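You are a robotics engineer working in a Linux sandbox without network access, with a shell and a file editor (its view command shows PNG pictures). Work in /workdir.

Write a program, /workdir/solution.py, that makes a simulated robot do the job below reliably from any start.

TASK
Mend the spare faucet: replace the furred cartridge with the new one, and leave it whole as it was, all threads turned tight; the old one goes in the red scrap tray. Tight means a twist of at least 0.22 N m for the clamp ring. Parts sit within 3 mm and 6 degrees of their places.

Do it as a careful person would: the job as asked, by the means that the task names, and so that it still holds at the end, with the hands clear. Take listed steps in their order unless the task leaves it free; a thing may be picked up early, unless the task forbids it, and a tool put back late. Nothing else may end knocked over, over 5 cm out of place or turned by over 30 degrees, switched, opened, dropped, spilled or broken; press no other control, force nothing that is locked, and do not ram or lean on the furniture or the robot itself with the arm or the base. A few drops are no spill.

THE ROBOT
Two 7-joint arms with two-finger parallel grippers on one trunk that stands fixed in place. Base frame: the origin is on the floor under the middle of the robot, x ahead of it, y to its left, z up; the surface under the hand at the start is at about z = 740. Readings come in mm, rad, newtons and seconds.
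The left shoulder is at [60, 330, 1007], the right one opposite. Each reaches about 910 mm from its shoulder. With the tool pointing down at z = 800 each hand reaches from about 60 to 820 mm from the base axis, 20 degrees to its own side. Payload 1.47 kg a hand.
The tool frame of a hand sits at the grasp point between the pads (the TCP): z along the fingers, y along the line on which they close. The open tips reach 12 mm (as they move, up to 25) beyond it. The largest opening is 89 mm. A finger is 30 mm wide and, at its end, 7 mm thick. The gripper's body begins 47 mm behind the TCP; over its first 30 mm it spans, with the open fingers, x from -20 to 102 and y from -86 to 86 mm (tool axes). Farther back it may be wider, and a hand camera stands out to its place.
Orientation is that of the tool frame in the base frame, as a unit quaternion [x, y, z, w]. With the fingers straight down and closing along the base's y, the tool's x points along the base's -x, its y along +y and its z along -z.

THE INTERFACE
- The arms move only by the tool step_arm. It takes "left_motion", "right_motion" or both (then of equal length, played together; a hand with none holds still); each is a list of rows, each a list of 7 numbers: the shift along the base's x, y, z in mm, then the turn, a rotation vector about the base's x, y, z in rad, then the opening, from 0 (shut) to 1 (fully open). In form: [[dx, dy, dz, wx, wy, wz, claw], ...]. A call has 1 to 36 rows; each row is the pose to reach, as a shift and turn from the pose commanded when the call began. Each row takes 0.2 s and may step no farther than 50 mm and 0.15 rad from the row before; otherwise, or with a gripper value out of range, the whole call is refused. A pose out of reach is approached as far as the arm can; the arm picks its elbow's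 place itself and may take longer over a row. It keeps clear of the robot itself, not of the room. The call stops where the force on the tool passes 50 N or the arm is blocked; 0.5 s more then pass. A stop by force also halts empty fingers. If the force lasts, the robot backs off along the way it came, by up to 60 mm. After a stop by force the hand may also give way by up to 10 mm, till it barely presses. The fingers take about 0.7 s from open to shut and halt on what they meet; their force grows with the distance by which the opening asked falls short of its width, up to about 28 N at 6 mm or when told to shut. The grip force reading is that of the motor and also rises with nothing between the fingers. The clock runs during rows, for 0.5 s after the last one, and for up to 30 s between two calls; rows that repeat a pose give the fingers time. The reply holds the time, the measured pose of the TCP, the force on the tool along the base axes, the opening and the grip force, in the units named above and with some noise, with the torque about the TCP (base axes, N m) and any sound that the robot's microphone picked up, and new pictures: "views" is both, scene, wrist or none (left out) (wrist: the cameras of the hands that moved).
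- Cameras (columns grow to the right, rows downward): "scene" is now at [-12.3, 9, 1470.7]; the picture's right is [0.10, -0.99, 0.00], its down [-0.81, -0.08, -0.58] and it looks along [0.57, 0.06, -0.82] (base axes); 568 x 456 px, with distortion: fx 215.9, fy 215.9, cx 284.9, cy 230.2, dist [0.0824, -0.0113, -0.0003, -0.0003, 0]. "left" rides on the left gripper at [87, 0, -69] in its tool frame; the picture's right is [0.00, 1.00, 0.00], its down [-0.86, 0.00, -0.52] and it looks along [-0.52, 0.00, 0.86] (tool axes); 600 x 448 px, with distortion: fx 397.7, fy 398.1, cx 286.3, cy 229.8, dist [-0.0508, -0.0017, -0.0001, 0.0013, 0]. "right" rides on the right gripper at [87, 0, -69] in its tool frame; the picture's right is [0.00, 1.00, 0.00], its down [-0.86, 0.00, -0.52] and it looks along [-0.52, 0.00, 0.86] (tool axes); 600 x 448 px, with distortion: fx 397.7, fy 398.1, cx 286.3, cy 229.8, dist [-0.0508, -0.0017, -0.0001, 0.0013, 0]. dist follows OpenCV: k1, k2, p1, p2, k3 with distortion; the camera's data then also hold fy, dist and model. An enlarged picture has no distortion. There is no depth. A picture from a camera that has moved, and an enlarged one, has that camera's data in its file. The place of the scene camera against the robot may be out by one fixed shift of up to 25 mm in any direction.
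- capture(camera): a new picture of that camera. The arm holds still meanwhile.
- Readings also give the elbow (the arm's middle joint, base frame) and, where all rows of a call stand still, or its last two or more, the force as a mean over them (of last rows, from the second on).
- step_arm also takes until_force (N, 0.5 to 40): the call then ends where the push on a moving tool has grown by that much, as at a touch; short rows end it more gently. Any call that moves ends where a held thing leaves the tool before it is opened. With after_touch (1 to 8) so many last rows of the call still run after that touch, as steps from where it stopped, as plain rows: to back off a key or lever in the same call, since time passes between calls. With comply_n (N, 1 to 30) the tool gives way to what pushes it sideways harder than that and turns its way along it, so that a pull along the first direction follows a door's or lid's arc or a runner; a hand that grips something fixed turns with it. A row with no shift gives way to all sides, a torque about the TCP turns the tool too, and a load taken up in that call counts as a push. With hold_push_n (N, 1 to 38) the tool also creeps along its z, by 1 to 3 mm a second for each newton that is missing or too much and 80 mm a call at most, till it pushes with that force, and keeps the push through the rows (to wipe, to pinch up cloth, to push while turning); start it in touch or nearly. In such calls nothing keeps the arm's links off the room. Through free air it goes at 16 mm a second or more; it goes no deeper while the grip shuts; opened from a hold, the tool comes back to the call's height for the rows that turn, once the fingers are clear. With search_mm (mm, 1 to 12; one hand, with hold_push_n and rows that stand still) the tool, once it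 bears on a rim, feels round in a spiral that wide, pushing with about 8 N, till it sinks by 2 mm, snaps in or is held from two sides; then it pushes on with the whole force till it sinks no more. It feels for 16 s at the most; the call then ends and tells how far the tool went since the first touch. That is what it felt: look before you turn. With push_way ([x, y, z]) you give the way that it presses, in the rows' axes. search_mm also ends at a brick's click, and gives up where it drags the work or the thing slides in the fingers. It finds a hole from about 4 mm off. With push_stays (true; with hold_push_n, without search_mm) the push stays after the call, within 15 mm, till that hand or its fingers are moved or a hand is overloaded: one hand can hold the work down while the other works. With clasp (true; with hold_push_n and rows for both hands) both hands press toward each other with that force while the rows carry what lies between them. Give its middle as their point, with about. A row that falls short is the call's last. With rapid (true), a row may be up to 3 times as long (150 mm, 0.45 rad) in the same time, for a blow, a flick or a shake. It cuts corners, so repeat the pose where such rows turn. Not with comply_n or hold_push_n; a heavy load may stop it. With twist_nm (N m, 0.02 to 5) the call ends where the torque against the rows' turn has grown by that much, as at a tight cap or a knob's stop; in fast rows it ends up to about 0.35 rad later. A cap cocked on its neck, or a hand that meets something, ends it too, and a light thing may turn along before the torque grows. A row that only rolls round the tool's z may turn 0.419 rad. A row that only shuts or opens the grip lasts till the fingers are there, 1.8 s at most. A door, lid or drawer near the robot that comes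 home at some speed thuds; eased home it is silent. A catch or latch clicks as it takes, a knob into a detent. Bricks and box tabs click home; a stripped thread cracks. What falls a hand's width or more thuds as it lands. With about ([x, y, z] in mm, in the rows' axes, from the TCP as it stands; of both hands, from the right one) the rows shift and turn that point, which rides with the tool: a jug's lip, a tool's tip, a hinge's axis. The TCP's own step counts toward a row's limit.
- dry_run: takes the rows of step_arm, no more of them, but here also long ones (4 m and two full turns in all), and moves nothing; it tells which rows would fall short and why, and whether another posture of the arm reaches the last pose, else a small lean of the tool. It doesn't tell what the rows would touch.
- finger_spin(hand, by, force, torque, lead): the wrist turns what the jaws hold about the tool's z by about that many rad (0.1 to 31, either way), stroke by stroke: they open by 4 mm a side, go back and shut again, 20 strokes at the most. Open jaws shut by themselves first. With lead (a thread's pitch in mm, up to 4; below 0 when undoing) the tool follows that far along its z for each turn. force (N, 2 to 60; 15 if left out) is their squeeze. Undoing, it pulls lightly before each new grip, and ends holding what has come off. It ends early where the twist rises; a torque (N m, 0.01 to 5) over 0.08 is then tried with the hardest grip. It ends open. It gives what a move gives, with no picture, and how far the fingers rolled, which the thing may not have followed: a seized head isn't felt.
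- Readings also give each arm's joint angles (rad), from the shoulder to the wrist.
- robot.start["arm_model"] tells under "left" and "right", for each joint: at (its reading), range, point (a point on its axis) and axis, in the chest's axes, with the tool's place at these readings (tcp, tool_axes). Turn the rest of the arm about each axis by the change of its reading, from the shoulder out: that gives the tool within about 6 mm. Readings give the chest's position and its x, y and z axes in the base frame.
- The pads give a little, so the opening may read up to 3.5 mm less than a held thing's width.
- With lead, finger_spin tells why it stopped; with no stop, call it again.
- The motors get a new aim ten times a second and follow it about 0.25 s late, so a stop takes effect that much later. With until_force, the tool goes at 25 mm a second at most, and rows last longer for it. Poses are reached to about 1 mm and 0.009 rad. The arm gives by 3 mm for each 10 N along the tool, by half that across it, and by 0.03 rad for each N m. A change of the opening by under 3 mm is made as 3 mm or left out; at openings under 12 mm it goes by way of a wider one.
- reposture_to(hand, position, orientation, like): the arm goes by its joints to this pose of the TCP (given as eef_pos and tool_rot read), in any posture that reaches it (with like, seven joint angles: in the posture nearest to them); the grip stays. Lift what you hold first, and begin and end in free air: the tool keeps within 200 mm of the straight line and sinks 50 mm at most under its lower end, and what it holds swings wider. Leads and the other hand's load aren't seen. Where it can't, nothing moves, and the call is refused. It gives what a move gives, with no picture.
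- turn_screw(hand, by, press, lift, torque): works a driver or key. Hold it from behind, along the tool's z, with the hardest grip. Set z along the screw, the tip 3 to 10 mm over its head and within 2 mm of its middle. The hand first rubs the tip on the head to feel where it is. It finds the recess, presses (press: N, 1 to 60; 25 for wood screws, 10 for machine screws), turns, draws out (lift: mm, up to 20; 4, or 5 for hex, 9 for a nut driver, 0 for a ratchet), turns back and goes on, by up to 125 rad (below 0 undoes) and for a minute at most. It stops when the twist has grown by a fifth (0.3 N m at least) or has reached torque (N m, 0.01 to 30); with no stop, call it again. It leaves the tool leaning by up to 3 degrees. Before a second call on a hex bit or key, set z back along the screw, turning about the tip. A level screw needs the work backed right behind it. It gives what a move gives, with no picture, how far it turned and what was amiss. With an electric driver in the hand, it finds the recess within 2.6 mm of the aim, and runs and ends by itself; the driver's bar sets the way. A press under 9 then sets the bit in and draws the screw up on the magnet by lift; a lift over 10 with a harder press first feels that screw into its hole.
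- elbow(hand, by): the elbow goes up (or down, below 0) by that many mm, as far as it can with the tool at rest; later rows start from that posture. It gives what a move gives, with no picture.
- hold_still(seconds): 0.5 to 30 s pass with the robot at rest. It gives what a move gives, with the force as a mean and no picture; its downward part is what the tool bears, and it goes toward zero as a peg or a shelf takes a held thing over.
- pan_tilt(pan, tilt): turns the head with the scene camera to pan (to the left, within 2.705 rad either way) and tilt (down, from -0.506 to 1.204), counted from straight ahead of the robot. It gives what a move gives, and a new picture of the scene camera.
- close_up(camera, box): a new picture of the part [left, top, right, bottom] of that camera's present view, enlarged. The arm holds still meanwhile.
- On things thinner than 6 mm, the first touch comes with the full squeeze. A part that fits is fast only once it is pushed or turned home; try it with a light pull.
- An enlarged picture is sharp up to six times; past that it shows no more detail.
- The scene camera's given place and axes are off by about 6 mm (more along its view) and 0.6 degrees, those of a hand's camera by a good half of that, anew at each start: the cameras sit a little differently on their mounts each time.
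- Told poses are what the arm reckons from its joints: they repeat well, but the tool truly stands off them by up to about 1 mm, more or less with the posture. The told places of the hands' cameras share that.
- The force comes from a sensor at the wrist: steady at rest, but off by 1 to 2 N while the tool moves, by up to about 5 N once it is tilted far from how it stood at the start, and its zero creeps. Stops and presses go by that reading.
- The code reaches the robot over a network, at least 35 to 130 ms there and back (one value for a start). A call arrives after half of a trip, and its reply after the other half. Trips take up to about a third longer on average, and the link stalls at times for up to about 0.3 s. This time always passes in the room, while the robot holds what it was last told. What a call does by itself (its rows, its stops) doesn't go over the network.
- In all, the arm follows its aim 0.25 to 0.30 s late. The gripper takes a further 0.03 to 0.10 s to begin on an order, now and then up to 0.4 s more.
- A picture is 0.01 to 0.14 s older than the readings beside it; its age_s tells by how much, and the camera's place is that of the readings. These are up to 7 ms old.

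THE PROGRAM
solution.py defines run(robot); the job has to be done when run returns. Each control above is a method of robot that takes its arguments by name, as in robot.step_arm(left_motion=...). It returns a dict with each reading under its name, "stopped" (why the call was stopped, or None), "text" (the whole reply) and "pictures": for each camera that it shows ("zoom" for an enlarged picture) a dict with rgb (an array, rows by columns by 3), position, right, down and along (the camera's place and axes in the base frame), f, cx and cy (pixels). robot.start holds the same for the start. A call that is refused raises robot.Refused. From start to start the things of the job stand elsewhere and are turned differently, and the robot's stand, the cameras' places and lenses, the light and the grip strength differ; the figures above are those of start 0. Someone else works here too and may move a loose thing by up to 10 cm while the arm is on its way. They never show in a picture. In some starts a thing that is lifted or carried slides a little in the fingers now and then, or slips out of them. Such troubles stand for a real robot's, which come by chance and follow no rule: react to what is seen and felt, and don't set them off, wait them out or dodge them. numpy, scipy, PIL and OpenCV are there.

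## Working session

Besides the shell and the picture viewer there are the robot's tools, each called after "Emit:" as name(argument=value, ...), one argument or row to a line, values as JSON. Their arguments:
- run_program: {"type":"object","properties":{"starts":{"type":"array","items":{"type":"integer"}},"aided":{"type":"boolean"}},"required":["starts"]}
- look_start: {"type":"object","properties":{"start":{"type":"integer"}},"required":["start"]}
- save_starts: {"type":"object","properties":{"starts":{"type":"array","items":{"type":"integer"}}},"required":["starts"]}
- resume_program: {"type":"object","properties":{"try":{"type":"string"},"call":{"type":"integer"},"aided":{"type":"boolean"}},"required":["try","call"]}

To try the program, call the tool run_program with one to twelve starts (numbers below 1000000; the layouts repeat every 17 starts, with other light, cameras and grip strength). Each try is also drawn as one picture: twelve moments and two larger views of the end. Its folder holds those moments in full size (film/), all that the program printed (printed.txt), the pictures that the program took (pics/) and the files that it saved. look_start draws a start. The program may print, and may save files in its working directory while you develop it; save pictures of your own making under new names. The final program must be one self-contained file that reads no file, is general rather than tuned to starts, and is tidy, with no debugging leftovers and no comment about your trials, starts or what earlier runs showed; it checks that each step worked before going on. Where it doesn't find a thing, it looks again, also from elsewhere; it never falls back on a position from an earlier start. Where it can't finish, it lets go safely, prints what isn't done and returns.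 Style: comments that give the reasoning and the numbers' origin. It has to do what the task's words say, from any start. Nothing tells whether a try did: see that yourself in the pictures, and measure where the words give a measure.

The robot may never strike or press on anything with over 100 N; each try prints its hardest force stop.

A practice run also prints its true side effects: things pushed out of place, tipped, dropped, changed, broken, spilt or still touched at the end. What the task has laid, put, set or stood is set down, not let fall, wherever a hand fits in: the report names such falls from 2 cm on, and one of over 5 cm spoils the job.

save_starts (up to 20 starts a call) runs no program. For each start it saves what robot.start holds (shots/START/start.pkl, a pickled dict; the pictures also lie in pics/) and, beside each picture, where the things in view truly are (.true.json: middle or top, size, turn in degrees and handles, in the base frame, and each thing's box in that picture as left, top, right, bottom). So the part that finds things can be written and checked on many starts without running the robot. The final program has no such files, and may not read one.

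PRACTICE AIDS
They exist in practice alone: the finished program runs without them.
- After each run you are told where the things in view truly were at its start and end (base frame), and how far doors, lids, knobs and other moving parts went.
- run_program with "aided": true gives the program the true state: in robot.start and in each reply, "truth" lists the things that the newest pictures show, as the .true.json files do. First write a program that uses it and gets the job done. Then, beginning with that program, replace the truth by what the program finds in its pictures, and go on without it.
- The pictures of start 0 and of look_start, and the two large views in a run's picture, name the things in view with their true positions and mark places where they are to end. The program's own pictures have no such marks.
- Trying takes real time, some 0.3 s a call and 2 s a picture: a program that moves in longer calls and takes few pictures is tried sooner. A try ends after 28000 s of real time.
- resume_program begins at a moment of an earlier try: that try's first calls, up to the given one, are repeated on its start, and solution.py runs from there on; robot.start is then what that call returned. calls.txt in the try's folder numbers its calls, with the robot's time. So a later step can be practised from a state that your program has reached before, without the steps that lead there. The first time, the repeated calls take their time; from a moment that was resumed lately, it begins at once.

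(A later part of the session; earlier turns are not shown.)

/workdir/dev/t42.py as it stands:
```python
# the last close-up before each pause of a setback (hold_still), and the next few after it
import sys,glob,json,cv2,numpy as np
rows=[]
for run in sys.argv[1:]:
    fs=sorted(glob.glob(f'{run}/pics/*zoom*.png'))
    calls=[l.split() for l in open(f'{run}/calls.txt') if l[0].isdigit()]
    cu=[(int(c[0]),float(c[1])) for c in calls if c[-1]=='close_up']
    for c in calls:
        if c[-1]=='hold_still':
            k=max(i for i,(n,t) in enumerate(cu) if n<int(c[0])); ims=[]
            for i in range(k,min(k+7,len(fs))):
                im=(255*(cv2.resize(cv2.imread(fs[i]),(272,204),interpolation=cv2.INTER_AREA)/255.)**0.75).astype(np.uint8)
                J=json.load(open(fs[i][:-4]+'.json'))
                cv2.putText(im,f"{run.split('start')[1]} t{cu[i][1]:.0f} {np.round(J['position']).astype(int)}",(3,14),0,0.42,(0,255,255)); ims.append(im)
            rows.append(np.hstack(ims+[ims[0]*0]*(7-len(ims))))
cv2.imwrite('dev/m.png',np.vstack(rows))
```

```bash
cd /workdir; cat src/e_hand.py
```

```text
# ------------------------------------------------------------------------------------------ things

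ON_FOOT, ON_TOP, ON_SIDE = AXES, turn(np.pi * X), turn(np.pi / 2 * Y)
# On its side, the lever's arm slopes down from the 19 mm hub to its 9 mm half width in 85 mm: by 7 degrees.
LEVER_RESTS = (ON_FOOT, ON_TOP) + tuple(turn(7 * DEG * Y) @ turn(side * np.pi / 2 * X) for side in (-1, 1))
RED, BRASS, BLUE = 2, 16, 112  # hues, of 180


@dataclass(eq=False)
class Thing:
    name: str
    shape: Shape
    hue: int = None          # None for grey things and chrome
    rests: tuple = (ON_FOOT,)  # the ways in which it can lie on a table
    pose: Pose = None        # where it was last seen, if it should still be there
    spot: np.ndarray = None  # where to begin a search for it

    @property
    def focus(self):
        """The middle, in its own frame, and the radius of what a close look has to show."""
        return self.shape.middle, self.shape.radius + 12

    def resting(self, R, spot):
        """Its pose with these axes, its middle over a spot and its lowest point on it."""
        return Pose(spot - (*(R @ self.shape.middle)[:2], (self.shape.cloud @ R[2]).min()), R)

    def turned(self, pose, pitch):
        """A pose in all the ways that it can face, with its far end going round in steps of about a pitch."""
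        if self.shape.round and abs(pose.R[2, 2]) > 0.99:
            return [pose]
        return [pose.moved(spin=angle * Z, about=self.shape.middle)
                for angle in spread(0, 2 * np.pi, 1.3 * pitch / self.shape.radius)[1:]]

    def headings(self, hand):
        """Two to look along, as from one side it may be hidden or melt into its ground."""
        return [hand.usual, -hand.usual]

    def lookalikes(self, pose):
        """Other poses that may be taken for this one."""
        return []

    def has_colour(self, view, pose):
        # Over half of a coloured thing's picture has its hue; chrome mirrors a little of the colours round it.
        share = view.share_of(self.hue, self.shape, pose)
        return share < 0.3 if self.hue is None else share > 0.25

    def is_in(self, view, sighting):
        """Chance scatters the weight by 0.4; eight times that allows for the many poses that are compared."""
        return sighting.weight > 3.2 and self.has_colour(view, sighting.pose)


class Faucet(Thing):
    """The body with those parts that are known to be home."""

    def build(self, parts):
        self.parts, self.shape = list(parts), BODY
        for part in parts:
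            self.shape = self.shape.topped(part.shape, part.seat)
            part.pose = None

    @property
    def focus(self):
        return (self.shape.cloud[:, 2].max() - 20) * Z, 55

    def has_colour(self, view, pose):
        return True

    def seats(self, part):
        """Whether a part is down on its seat, be it fastened or not."""
        off = self.pose.moved(part.seat * Z).inverse @ part.pose
        return apart(off.p, (0, 0)) < 5 and abs(off.p[2]) < part.proud + 3 and off.tilt < 10 * DEG


@dataclass(eq=False)
class Part(Thing):
    taker: str = "right"  # the hand that brings it to where it is to end
    width: float = 0     # between the fingers, in the grasp by which it is mounted
    tips: float = 2      # height of the finger tips over its foot in that grasp
    handles: list = ()   # where else it can be held; the first of them leaves room for that grasp
    seat: float = 0      # height of its foot over the faucet's, when it is home
    proud: float = 0     # how far over that it comes to rest before it is fastened
    pitch: float = 0     # of its thread, if it has one
    press: float = None  # the opening at which the finger tips press it home, if it snaps on

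    def grasp(self, heading=0.0):
        """The tool's pose in the part's frame for the grasp by which it is mounted."""
        return Pose((self.tips + tip_reach(self.width)) * Z, facing(heading))

    def aim(self, R):
        """The best heading for taking it, if it matters: the camera has to be out of the way of what follows."""
        if self.shape.round:
            return bearing(R[:, 2]) if abs(R[2, 2]) < 0.75 else None
        return bearing(R[:, 0] if R[2, 2] > 0.75 else -R[:, 0])

    def headings(self, hand):
        if self.shape.round or abs(self.pose.R[2, 2]) > 0.75:
            return super().headings(hand)
        ways = [bearing(side * self.pose.R[:, 2]) for side in (-1, 1)]  # on its side, the lever shows best face on
        return [heading for heading in ways if hand.strain(facing(heading)) < 2.65]

    def lookalikes(self, pose):
        """The lever's hub looks much the same whichever way the arm points; its slope is set by how it rests."""
        swivelled = [] if self.shape.round else [pose @ Pose(R=turn(angle * Z)) for angle in spread(12, 348, 3) * DEG]
        return [other for other in swivelled if abs(other.R[2, 0] - pose.R[2, 0]) < 0.1]

    def levelled(self, R):
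        """These axes tipped into the nearest way of resting."""
        ups = [rest[2] for rest in self.rests]
        if self.shape.round:
            ups = [np.hypot(*up[:2]) * level(bearing(R[2])) + up[2] * Z for up in ups]
        return turn(swing(R @ max(ups, key=lambda up: up @ R[2]), Z)) @ R

    def tipped(self, pose, most, step):
        """A pose with those that lean from it by up to so many degrees."""
        leans = spread(-most, most, step)
        return [pose.moved(spin=spin * DEG, about=self.shape.middle)
                for spin in grid(leans, leans, [0]) if np.linalg.norm(spin) <= 1.15 * most]

    def grasps(self, usual):
        """Tool poses that take it as it lies, each with the width between the fingers and a cost."""
        cloud, aim = self.pose(self.shape.cloud), self.aim(self.pose.R)
        # The tips go well past a handle, which leaves some hold if the part slides; the fingers are 71 mm long.
        deepest = max(cloud[:, 2].min() + 1, cloud[:, 2].max() - 65)
        points = [((x, y, max(z - 12, deepest)), 200 if k else 100)
                  for k, (x, y, z) in enumerate(self.pose(self.handles))]
        if self.pose.R[2, 2] > 0.75:
            points.append((self.pose(self.tips * Z), 0))
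        for (point, cost), off in product(points, spread(-180, 180, 15 if aim is None else 90)[1:] * DEG):
            upright = Pose(point, facing(off + (usual if aim is None else aim)))
            x, y, z = upright.inverse(cloud).T
            between = y[(np.abs(x) < 15) & (z < 0)]
            width, crosswise = np.ptp(between), aim is not None and abs(np.sin(off)) > 0.5
            for lean in spread(-36, 36, 18) * DEG if width < 89 - 10 else ():
                # A leaning finger dips a corner, 15 mm from its middle.
                tips = upright @ Pose((0, between.min() + width / 2, -15 * abs(np.sin(lean))), turn(lean * Y))
                awkward = 150 * crosswise + 15 * abs(off) + 220 * abs(lean)
                yield tips @ Pose(-tip_reach(width) * Z), width, cost + awkward


# ------------------------------------------------------------------------------------------- hands

POSTURE = [0.0, -0.65, -0.3, 2.2, -0.2, 1.55, -1.8]  # of an arm at home, with the elbow up


class Link:
    """The robot, with its latest readings."""

    def __init__(self, robot):
        self.robot, self.now = robot, robot.start
        self.snapped = False

    def __call__(self, control, **arguments):
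        try:
            reply = getattr(self.robot, control)(**arguments)
        except self.robot.Refused as refusal:
            raise Setback(f"the robot refused: {refusal}") from refusal
        if "left_eef_pos" in reply:
            self.now = reply
        self.snapped |= any(line.startswith("heard") and "snap" in line for line in reply["text"].splitlines())
        return reply


class Hand:
    def __init__(self, link, side):
        self.link, self.side = link, side
        self.sign = 1 if side == "left" else -1
        self.shoulder = np.add(link.now["chest position"], link.now["arm_model"][side]["point"][0])
        self.usual = self.sign * np.pi / 2  # a heading with the wrist well within its range
        self.home = Pose(self.shoulder + (270, self.sign * 150, 75), facing(self.usual))  # out of the head's view
        self.claw, self.spare = 1.0, 0  # the opening asked for, and by how much there is room to open from a grip
        self.part, self.held = None, None  # what it holds, and that part's pose in the tool frame
        self.lens = View(link.now["pictures"][side])
        self.mount = self.pose.inverse @ self.lens.camera
        self.correction = Pose()
        self.doubt = 10.0  # mm by which the camera's told place may be out, until it is calibrated

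    def reading(self, name):
        return self.link.now[f"{self.side}_{name}"]

    @property
    def pose(self):
        return Pose(self.reading("eef_pos"), Rotation.from_quat(self.reading("tool_rot")).as_matrix())

    @property
    def opening(self):
        return self.reading("gripper_width")

    @property
    def wrist(self):
        return self.reading("joint angles")[6]

    @property
    def heading(self):
        """Counted through whole turns: the last joint reads about -2.5 rad at heading 0."""
        rough = self.sign * (self.wrist + 2.5)
        return rough + wrap(attitude(self.pose.R)[0] - rough)

    def easiest(self, R):
        """The heading with the last joint in the middle of its range; it is 1 rad more with the fingers level."""
        return self.sign * (2.5 + max(self.sign * -attitude(R)[1][0], 0) / (np.pi / 2))

    def wound(self, R):
        """The heading of these tool axes as the wrist would take it: within half a turn of the easiest."""
        return self.easiest(R) + wrap(attitude(R)[0] - self.easiest(R))

    def strain(self, R):
        return abs(self.wound(R) - self.easiest(R))

    def overreach(self, point, fingers=-Z):
        """How far out of reach a point is. The wrist is 247 behind the TCP and 76 aside; the arm is 648 long."""
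        arm = point - 247 * fingers - self.shoulder
        return apart(arm, (0, 0)) - 76 - np.sqrt(np.maximum(635 ** 2 - arm[..., 2] ** 2, 0))

    def reaches(self, pose):
        """The last joint's range is 3.05 rad either way; the rest of it is left for the arm's own posture."""
        return self.overreach(pose.p, pose.R[:, 2]) < 0 and self.strain(pose.R) < 2.65

    def drawn_in(self, pose):
        """A pose, moved toward the shoulder at its height if it is out of reach."""
        return pose.moved(-max(self.overreach(pose.p, pose.R[:, 2]), 0) * level(bearing(pose.p - self.shoulder)))

    def cloud(self, *openings):
        """Points of the hand in the tool frame, with the fingers at each of these openings."""
        return np.vstack([finger_cloud(round(opening))[::3] for opening in openings] + [PALM])

    def path(self, goal, step):
        """Poses on the straight way to the goal, as far as in reach, with the wrist going round the way it can."""
        start = self.pose
        first, first_tip, last, tip = self.heading, attitude(start.R)[1], self.wound(goal.R), attitude(goal.R)[1]
        angle = abs(last - first) + np.linalg.norm(tip - first_tip)
        count = int(max(np.linalg.norm(goal.p - start.p) / step, angle / 0.14)) + 1  # a row may turn by 0.15
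        return [self.drawn_in(Pose(start.p + s * (goal.p - start.p),
                                   turn(first_tip + s * (tip - first_tip)) @ facing(first + s * (last - first))))
                for s in np.arange(1, count + 1) / count]

    def play(self, steps, **options):
        """Runs rows of shift and turn. Tells whether one of the options' stops ended them."""
        rows = [[*map(float, step), self.claw] for step in steps]
        stopped = self.link("step_arm", **{self.side + "_motion": rows}, **options)["stopped"] or ""
        if self.part and ("left the tool" in stopped or self.opening < 2):
            part, self.part = self.part, None
            part.spot = (self.pose @ self.held)(part.shape.middle)
            raise Setback(f"the {part.name} slipped out of the fingers")
        if stopped and not options:
            raise Setback(f"the {self.side} hand was stopped: {stopped}")
        return bool(stopped)

    def move(self, goal, step=40, **options):
        """Goes straight to a pose, in rows of so many mm. Tells whether one of the options' stops ended it."""
        for _ in range(8):
            start, poses = self.pose, self.path(goal, step)
            count = 20 if abs(self.wound(goal.R) - self.heading) > 1.5 else 36  # under half a turn a call
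            if self.play([np.r_[pose.p - start.p, Rotation.from_matrix(pose.R @ start.R.T).as_rotvec()]
                          for pose in poses[:count]], **options):
                return True
            # Rows count from the pose last asked for, which lies deeper after pressing: what is left is made up for.
            if len(poses) <= count and np.linalg.norm(self.pose.p - poses[-1].p) < 3:
                return False
        raise Setback(f"the {self.side} arm falls short")

    def feel(self, goal):
        """Goes to a pose until something is touched. A stop takes 0.25 s, which at 10 mm/s adds about 8 N."""
        return self.move(goal, 2, until_force=3.5)

    def back_off(self):
        self.move(self.pose @ Pose(-60 * Z), 5, until_force=20)

    def straighten(self):
        """Rows leave the elbow free to drift, so it is brought back before a joint runs out of its range."""
        if abs(self.reading("joint angles")[2] - POSTURE[2]) > 0.35:
            self.link("reposture_to", hand=self.side, position=self.reading("eef_pos"),
                      orientation=self.reading("tool_rot"), like=POSTURE)

    def spin(self, angle, rise=0.0, step=0.4, **options):
        """Rolls about the upright, anticlockwise from above."""
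        count = int(abs(angle) / step) + 1
        return self.play([(0, 0, rise * s, 0, 0, angle * s) for s in np.arange(1, count + 1) / count], **options)

    def open(self, opening):
        self.part, self.claw = None, float(min(opening / 89, 1))
        self.play(np.zeros((2, 6)))

    def grip(self, width):
        self.claw = 0.0
        self.play(np.zeros((3, 6)))
        if not max(width - 6, 2) < self.opening < width + 3:  # the pads give by up to 3.5 mm
            raise Setback(f"the fingers shut to {self.opening:.0f} mm instead of {width:.0f}")

    def look(self, point, radius):
        """An enlarged picture of a ball round this point."""
        self.lens.camera = self.pose @ self.mount
        half = max(radius * self.lens.scale(point), 38) * np.array([4 / 3, 1])  # sharp up to six times
        half = np.minimum(half, self.lens.size / 2)
        centre = self.lens.project(point).clip(half, self.lens.size - half)
        box = [int(round(edge)) for edge in (*(centre - half), *(centre + half))]
        return View(self.link("close_up", camera=self.side, box=box)["pictures"]["zoom"], self.correction)
```

```bash
cd /workdir; cat dev/build.sh; bash dev/build.sh; ls dev | tr '\n' ' '; cat dev/harness.py 2>/dev/null | head -120
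```

```text
cd /workdir; if [ "$1" = final ]; then cat src/*.py > solution.py; else cat src/*.py dev/harness.py $@ > solution.py; fi; python3 -c "import ast;ast.parse(open('solution.py').read())"; wc -l solution.py; python3 -m pyflakes solution.py 2>/dev/null | head
1657 solution.py
bias.py build.sh c1.py corr.pkl data.py e1.py e10.py e11.py e12.py e13.py e2.py e3.py e4.py e5.py e6.py e7.py e8.py e9.py ed.py h1.py h2.py harness.py inj.py last.sh lib0.py m.png m2.png mkstate.py mont.py o.txt odd.sh ov.py ov0.png ov12.png ov6.png p4 solution_027.txt t1.py t10.py t11.py t12.py t13.py t14.py t15.py t16.py t17.py t18.py t19.py t2.py t20.py t21.py t22.py t23.py t24.py t25.py t26.py t27.py t28.py t29.py t3.py t30.py t31.py t32.py t33.py t34.py t35.py t36.py t37.py t38.py t39.py t4.py t40.py t41.py t42.py t43.py t5.py t6.py t7.py t8.py t9.py top.py top_all.png vt.py x1.py x2.py x3.py x4.py x5.py x6.py 

# ================================================================== development harness (not in the final file)
import pickle as _pk, time as _tm, traceback as _tb, builtins as _bi
np.set_printoptions(precision=1, suppress=True, linewidth=200)
_log = open('log.txt', 'w'); _T = {}; _D = []; _R = [None]
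_N = {'lever': 'faucet lever', 'faucet': 'spare faucet'}
def _p(*a):
    t = _R[0].link.now['time'] if _R[0] else 0
    _log.write(f'[{t:.0f}] ' + ' '.join(str(x) for x in a) + '\n'); _log.flush()
def print(*a):
    _p('***', *a); _bi.print(*a)
_call = Link.__call__
def _lc(self, control, **k):
    r = _call(self, control, **k)
    for t in r.get('truth', []) or []: _T[t['name']] = t
    h = [l for l in r['text'].split('\n') if l.startswith('heard') or 'reach' in l or 'search' in l.lower()]
    if h: _p('   ', control, h)
    if r.get('stopped') and 'until_force' not in k and 'twist_nm' not in k: _p('   STOP', r['stopped'][:150])
    return r
Link.__call__ = _lc
def _err(thing, pose):
    t = _T.get(_N.get(thing.name, thing.name))
    if not t or pose is None: return ''
    if 'centre' not in t: return f"err {pose(4 * Z) - t['top']} yaw {(pose.yaw / DEG - t['yaw'] + 90) % 180 - 90:.1f}"
    m = np.array([35, 0, 50.]) if thing.name == 'faucet' else thing.shape.middle
    s = f"err {pose(m) - t['centre']} tilt {pose.tilt / DEG:.1f}/{t['tilt']}"
    return s + ('' if thing.shape.round else f" yaw {wrap(pose.yaw - t['yaw'] * DEG) / DEG:.1f}")
_Q = []
_isin = Thing.is_in
def _ii(self, view, s):
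    r = _isin(self, view, s); _Q.append(f'{s.quality:.2f}/{s.count}' + ('' if r else f'!c{view.share_of(self.hue, self.shape, s.pose):.2f}')); return r
Thing.is_in = _ii
def _wrap(cls, name, after):
    f = getattr(cls, name)
    def g(self, *a, **k):
        t0 = _tm.process_time(); n = len(_Q)
        r = f(self, *a, **k)
        _p(name, after(self, r, *a, **k), *_Q[n:], f'cpu {_tm.process_time() - t0:.1f}'); del _Q[n:]
        return r
    setattr(cls, name, g)
_wrap(Handler, 'confirm', lambda s, r, th, h: f'{th.name} {r} {th.pose.p if th.pose else ""} {_err(th, th.pose)} q {np.round(h.reading("joint angles")[:3], 1)}')
_wrap(Handler, 'search', lambda s, r, th, h, sp, hd: f'{th.name} at {sp[:2]} {hd:.0f} {r} {_err(th, th.pose)}')
_wrap(Handler, 'measure', lambda s, r, h, onlooker=None: f'{h.part.name} {"ONLOOKER" if onlooker else ""} {r} tcp-in-part {h.held.inverse.p} lean {180 - h.held.tilt / DEG:.1f} {_err(h.part, h.pose @ h.held)}')
_wrap(Handler, 'grip', lambda s, r, h, p: f'{h.side} {p.name} at {h.pose.p} hd {h.heading / DEG:.0f} lean {180 - h.pose.tilt / DEG:.0f} w {h.opening} spare {h.spare}')
_wrap(Handler, 'set_down', lambda s, r, h, sp=None: f'{h.side} at {h.pose.p}')
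_LT = [0]
_wrap(Handler, 'lift', lambda s, r, h, p: _LT.__setitem__(0, s.link.now['time']) or f'{p.name} {h.pose.p}')
_play0 = Hand.play
def _pl(self, steps, **o):
    p0, t0, part = self.pose.p, self.link.now['time'], self.part
    try: return _play0(self, steps, **o)
    except Setback as e:
        if 'slipped' in str(e): _p('SLIP', part.name, 'from', p0, 'to', self.pose.p, 'planned', np.array(steps)[-1][:3], f'call began {t0 - _LT[0]:.1f} s after lift, lasted {self.link.now["time"] - t0:.1f}', self.link.now.get('stopped'))
        raise
Hand.play = _pl
_wrap(Handler, 'hand_over', lambda s, r: f'{r}')
_wrap(Repair, 'touch_table', lambda s, r: f'{s.bench.level:.2f} at {s.right.pose.p} F {s.right.reading("ft_force")}')
_wrap(Repair, 'calibrate_right', lambda s, r: f'{s.right.correction.p}')
_wrap(Repair, 'calibrate_left', lambda s, r: f'{s.left.correction.p}')
_wrap(Repair, 'unscrew', lambda s, r, p: f'{s.right.pose.p}')
_wrap(Repair, 'insert', lambda s, r, p: f'{p.name} off seat {s.faucet.pose.inverse(p.pose.p) - p.seat * Z}')
_wrap(Repair, 'tighten', lambda s, r, p: f'wrist {s.right.wrist}')
_wrap(Repair, 'press', lambda s, r, p: f'{p.name} {s.right.pose.p}')
def _insp(s, r, p):
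    o = s.faucet.pose.moved(p.seat * Z).inverse @ p.pose
    return f'{p.name} off {o.p} tilt {o.tilt / DEG:.1f} yaw {o.yaw / DEG:.1f}'
_wrap(Repair, 'inspect', _insp)
_look = Handler.look
def _lk(self, hand, thing, point, radius):
    v = _look(self, hand, thing, point, radius)
    import sys
    _D.append(dict(tag=sys._getframe(1).f_code.co_name, name=thing.name, t=self.link.now['time'], side=hand.side, w=hand.opening,
                   tool=(hand.pose.p, hand.pose.R), corr=(hand.correction.p, hand.correction.R), depth=v.depth.astype(np.float16), point=point,
                   prior=(lambda p: p and (p.p, p.R))(hand.pose @ hand.held if thing is hand.part else thing.pose), truth=dict(_T),
                   faucet=self.faucet.pose and (self.faucet.pose.p, self.faucet.pose.R), parts=[p.name for p in self.faucet.parts],
                   pic=dict(position=v.told.p, right=v.told.R[:, 0], down=v.told.R[:, 1], along=v.told.R[:, 2], f=v.f[0], fy=v.f[1], cx=v.centre[0], cy=v.centre[1],
                            rgb=cv2.imencode('.png', v.rgb)[1].tobytes())))
    return v
Handler.look = _lk
_init = Repair.__init__
def _ri(self, robot):
    _init(self, robot); _R[0] = self
Repair.__init__ = _ri
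_run = run
def run(robot):
    try:
        (globals().get('experiment') or _run)(robot)
    except Exception:
        _p('EXC', _tb.format_exc()); _bi.print('EXC', _tb.format_exc()[-300:])
    _p('END cpu', _tm.process_time())
    _pk.dump(_D, open('data.pkl', 'wb'))


# ---- state at each setback, for resume_program
import os as _os
_S = []
def _pp(p): return p and (p.p, p.R)
def _state(j, step):
    return dict(t=j.link.now['time'], step=step, start=_T0[0], level=j.bench.level, shift=j.bench.shift, first=j.bench.first, free=j.bench.free, table=j.bench.table,
                parts=[p.name for p in j.faucet.parts], things={t.name: (_pp(t.pose), t.spot) for t in j.things}, setbacks=j.setbacks,
                hands={h.side: (_pp(h.correction), h.doubt, h.claw, h.spare, h.part and h.part.name, _pp(h.held)) for h in j.hands})
_T0 = [None]; _STEP = [0]
_insist = Repair.insist
def _ins(self, step):
    if _T0[0] is None: _T0[0] = {k: v for k, v in self.link.robot.start.items() if k != 'truth'}
    r = _insist(self, step); _STEP[0] += 1
    return r
Repair.insist = _ins
_print = print
def print(*a):
    _print(*a)
    if a[0] == 'Setback:':
        _S.append(_state(_R[0], _STEP[0])); _pk.dump(_S, open('state.pkl', 'wb'))
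        _SAME.append(str(a[1]))
        if 'nowhere' in _SAME[-1] or _SAME[-3:] == [_SAME[-1]] * 3 and 'INJ' not in _SAME[-1]: raise KeyError('dev stop')
_SAME = []
def _restore(robot, run, t):
    s = min(_pk.load(open(f'/workdir/runs/{run}/state.pkl', 'rb')), key=lambda s: abs(s['t'] - t))
    class Fake: start = s['start']
```

Emit:
run_program(
  starts=[51004],
  aided=true,
)

```text
start 51004: the program ran to its end; ended at 955 s after 467 calls; force stops 0; side effects: none; picture: runs/049_start51004/film.png
truly, at the start (base frame, mm): spare faucet middle [609.0, -63.0, 790.0], turned -83.0 degrees; new cartridge middle [542.0, -270.0, 783.0], turned -98.0 degrees; dome cover middle [604.0, -28.0, 844.0], turned -83.0 degrees; faucet lever middle [608.0, -61.0, 878.0], turned -83.0 degrees; scrap tray top [583.0, 308.0, 744.0], turned -89.0 degrees; white parts tray middle [546.0, -311.0, 747.0], turned -98.0 degrees; red scrap tray middle [583.0, 308.0, 755.0], turned -89.0 degrees
truly, at the end (base frame, mm): spare faucet middle [609.0, -62.0, 790.0], turned -83.0 degrees; dome cover middle [604.0, -28.0, 844.0], turned -13.0 degrees; faucet lever middle [608.0, -60.0, 878.0], turned -83.0 degrees; furred cartridge middle [583.0, 307.0, 783.0], turned -94.0 degrees; scrap tray top [583.0, 308.0, 744.0], turned -89.0 degrees; white parts tray middle [546.0, -311.0, 747.0], turned -98.0 degrees
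Setback: the dome cover slipped out of the fingers
Setback: the furred cartridge slipped out of the fingers
Setback: the clamp ring slipped out of the fingers
Setback: the lever slipped out of the fingers
```

```bash
cd /workdir; grep -n "" runs/049_start51004/log.txt | cut -c1-200 | sed -n 1,40p; python dev/t42.py runs/048_start51004; sed -n 120,140p dev/harness.py
```

```text
1:[20] search faucet at [598. -24.] 1 True err [-0.5 -2.4 -4.6] tilt 0.0/0 yaw 0.3 0.54/1117 cpu 5.4
2:[27] confirm faucet True [603.7 -30.8 740. ] err [-0.8 -2.5  0. ] tilt 0.0/0 yaw 0.5 q [0.4 0.5 0.2] 0.45/970 cpu 0.8
3:[37] touch_table 740.16 at [460.   90.3 764.4] F [0.3, 0.1, 0.2] cpu 0.0
4:[55] calibrate_right [ 0.6 -1.  -6.4] 0.68/425 0.75/446 0.72/372 0.70/434 cpu 1.0
5:[61] confirm faucet True [604.5 -27.7 740.2] err [0.2 0.7 0.2] tilt 0.0/0 yaw 0.7 q [0.3 0.5 0.2] 0.54/901 0.57/909 cpu 1.1
6:[73] calibrate_left [-0.4  0.8 -6.2] 0.71/424 cpu 0.3
7:[86] search scrap tray at [601.6 311.3] 1 True err [-3.   1.7 -4.1] yaw -0.1 0.86/326 cpu 2.0
8:[90] confirm scrap tray True [580.4 309.4 740.2] err [-2.6  1.4  0.2] yaw 0.0 q [ 0.2  0.3 -0.2] 0.83/326 cpu 0.2
9:[99] confirm faucet True [604.5 -27.6 740.2] err [0.3 0.7 0.2] tilt 0.0/0 yaw 0.8 q [0.3 0.6 0.2] 0.58/903 cpu 0.7
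10:[102] search new cartridge at [ 564.8 -276. ] 1 True err [ 0.3 -0.1 -0.3] tilt 0.0/0 0.64/301 cpu 5.2
11:[109] confirm new cartridge True [ 541.8 -270.2  743.4] err [-0.2 -0.2 -0.6] tilt 0.0/0 q [0.  0.2 0.1] 0.70/293 cpu 0.2
12:[113] confirm faucet True [604.6 -27.4 740.2] err [0.4 0.9 0.2] tilt 0.0/0 yaw 0.8 q [0.3 0.6 0.3] 0.57/911 cpu 0.6
13:[116] confirm lever True [604.3 -27.9 864.1] err [0.9 0.4 0.1] tilt 0.0/0 yaw 1.1 q [0.3 0.5 0.2] 0.78/421 cpu 1.1
14:[123] grip right lever at [604.3 -27.8 890.8] hd -82 lean 0 w 37.4 spare 22 cpu 0.1
15:[125]     step_arm ['heard: pop']
16:[125] lift lever [604.9 -27.8 910.8] cpu 0.0
17:[137] measure lever  True tcp-in-part [-0.5  0.2 26.3] lean 4.9 err [0.5 0.7 0.7] tilt 4.8/4 yaw 0.7 0.67/249 cpu 1.3
18:[145] set_down right at [ 709.9 -355.7  797.1] cpu 1.4
19:[153] confirm faucet True [604.6 -27.6 740.2] err [0.3 0.7 0.2] tilt 0.0/0 yaw 0.7 q [0.3 0.6 0.2] 0.59/800 cpu 0.4
20:[154] confirm dome cover True [604.5 -27.8 828.9] err [0.5 0.2 0.4] tilt 0.0/0 q [0.3 0.6 0.2] 0.82/180 cpu 0.2
21:[163] grip right dome cover at [604.1 -27.6 853.3] hd -90 lean 0 w 53.9 spare 22 cpu 0.1
22:[165]     step_arm ['heard: pop']
23:[165] lift dome cover [604.5 -27.8 873.5] cpu 0.0
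24:[174] SLIP dome cover from [539.4 130.8 927.6] to [539.5 130.  838.6] planned [   0.2   -0.6 -143. ] call began 4.4 s after lift, lasted 4.3 stopped in row 19 (right hand): the held thing left the 
25:[174] *** Setback: the dome cover slipped out of the fingers
26:[196] confirm faucet True [604.6 -27.6 740.2] err [0.2 0.7 0.2] tilt 0.0/0 yaw 0.7 q [0.4 0.6 0.1] 0.57/856 cpu 0.4
27:[198] search dome cover at [539.9 129.8] 1 True err [1.  0.3 0.7] tilt 0.0/0 0.75/224 cpu 5.8
28:[206] confirm dome cover True [557.4 136.8 740.2] err [ 0.4 -0.2  0.7] tilt 0.0/0 q [0.7 0.9 0.2] 0.79/243 cpu 0.2
29:[216] grip right dome cover at [557.2 137.1 764.3] hd -105 lean 0 w 53.9 spare 22 cpu 0.1
30:[218] lift dome cover [557.5 137.3 784.3] cpu 0.0
31:[235] measure dome cover  True tcp-in-part [-0.   0.1 23.9] lean 0.7 err [-0.   0.4  0.6] tilt 0.3/0 0.58/216 cpu 0.3
32:[242] set_down right at [ 630.5 -469.9  794.2] cpu 0.5
33:[252] confirm faucet True [604.9 -27.3 740.2] err [0.7 1.  0.2] tilt 0.0/0 yaw 0.7 q [0.4 0.6 0.2] 0.57/855 cpu 0.4
34:[253] confirm clamp ring True [604.4 -27.2 831.7] err [0.4 0.8 1.7] tilt 0.0/0 q [0.4 0.6 0.1] 0.65/153 cpu 0.1
35:[262] grip right clamp ring at [604.2 -27.5 856.6] hd -90 lean 0 w 46.9 spare 22 cpu 0.1
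36:[315] unscrew [604.  -26.3 870. ] cpu 0.1
37:[317] lift clamp ring [603.7 -26.9 889.5] cpu 0.0
38:[330] measure clamp ring  True tcp-in-part [-0.   0.8 26.3] lean 0.0 err [-0.2 -0.4  1. ] tilt 0.5/1 0.64/231 cpu 0.3
39:[337] set_down right at [ 530.2 -460.4  796.9] cpu 0.4
40:[344] confirm faucet True [604.6 -27.3 740.2] err [0.3 1.1 0.2] tilt 0.0/0 yaw 0.8 q [0.3 0.6 0.4] 0.60/941 cpu 0.4
    class Fake: start = s['start']
    j = Repair(Fake); j.link.robot, j.link.now = robot, robot.start; _T0[0] = s['start']; _STEP[0] = s['step']
    N = {t.name: t for t in j.things}; P = lambda p: p and Pose(*p)
    j.faucet.build([N[n] for n in s['parts']])
    for n, (p, spot) in s['things'].items(): N[n].pose, N[n].spot = P(p), spot
    for h in j.hands:
        c, h.doubt, h.claw, h.spare, n, held = s['hands'][h.side]; h.correction, h.part, h.held = P(c), n and N[n], P(held)
    b = j.bench; b.level, b.shift, b.first, b.free, b.table = (s[k] for k in ('level', 'shift', 'first', 'free', 'table'))
    return j, s
def _go_on(j, s, count=99):
    j.insist(j.regroup); _STEP[0] = s['step']
    for name, step in j.steps()[s['step']:s['step'] + count]:
        if not j.insist(step): return _p('FAILED', name)
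_lookouts = Handler.lookouts
def _lo(self, thing):
    import itertools
    return itertools.islice(_lookouts(self, thing), 14)
Handler.lookouts = _lo
```

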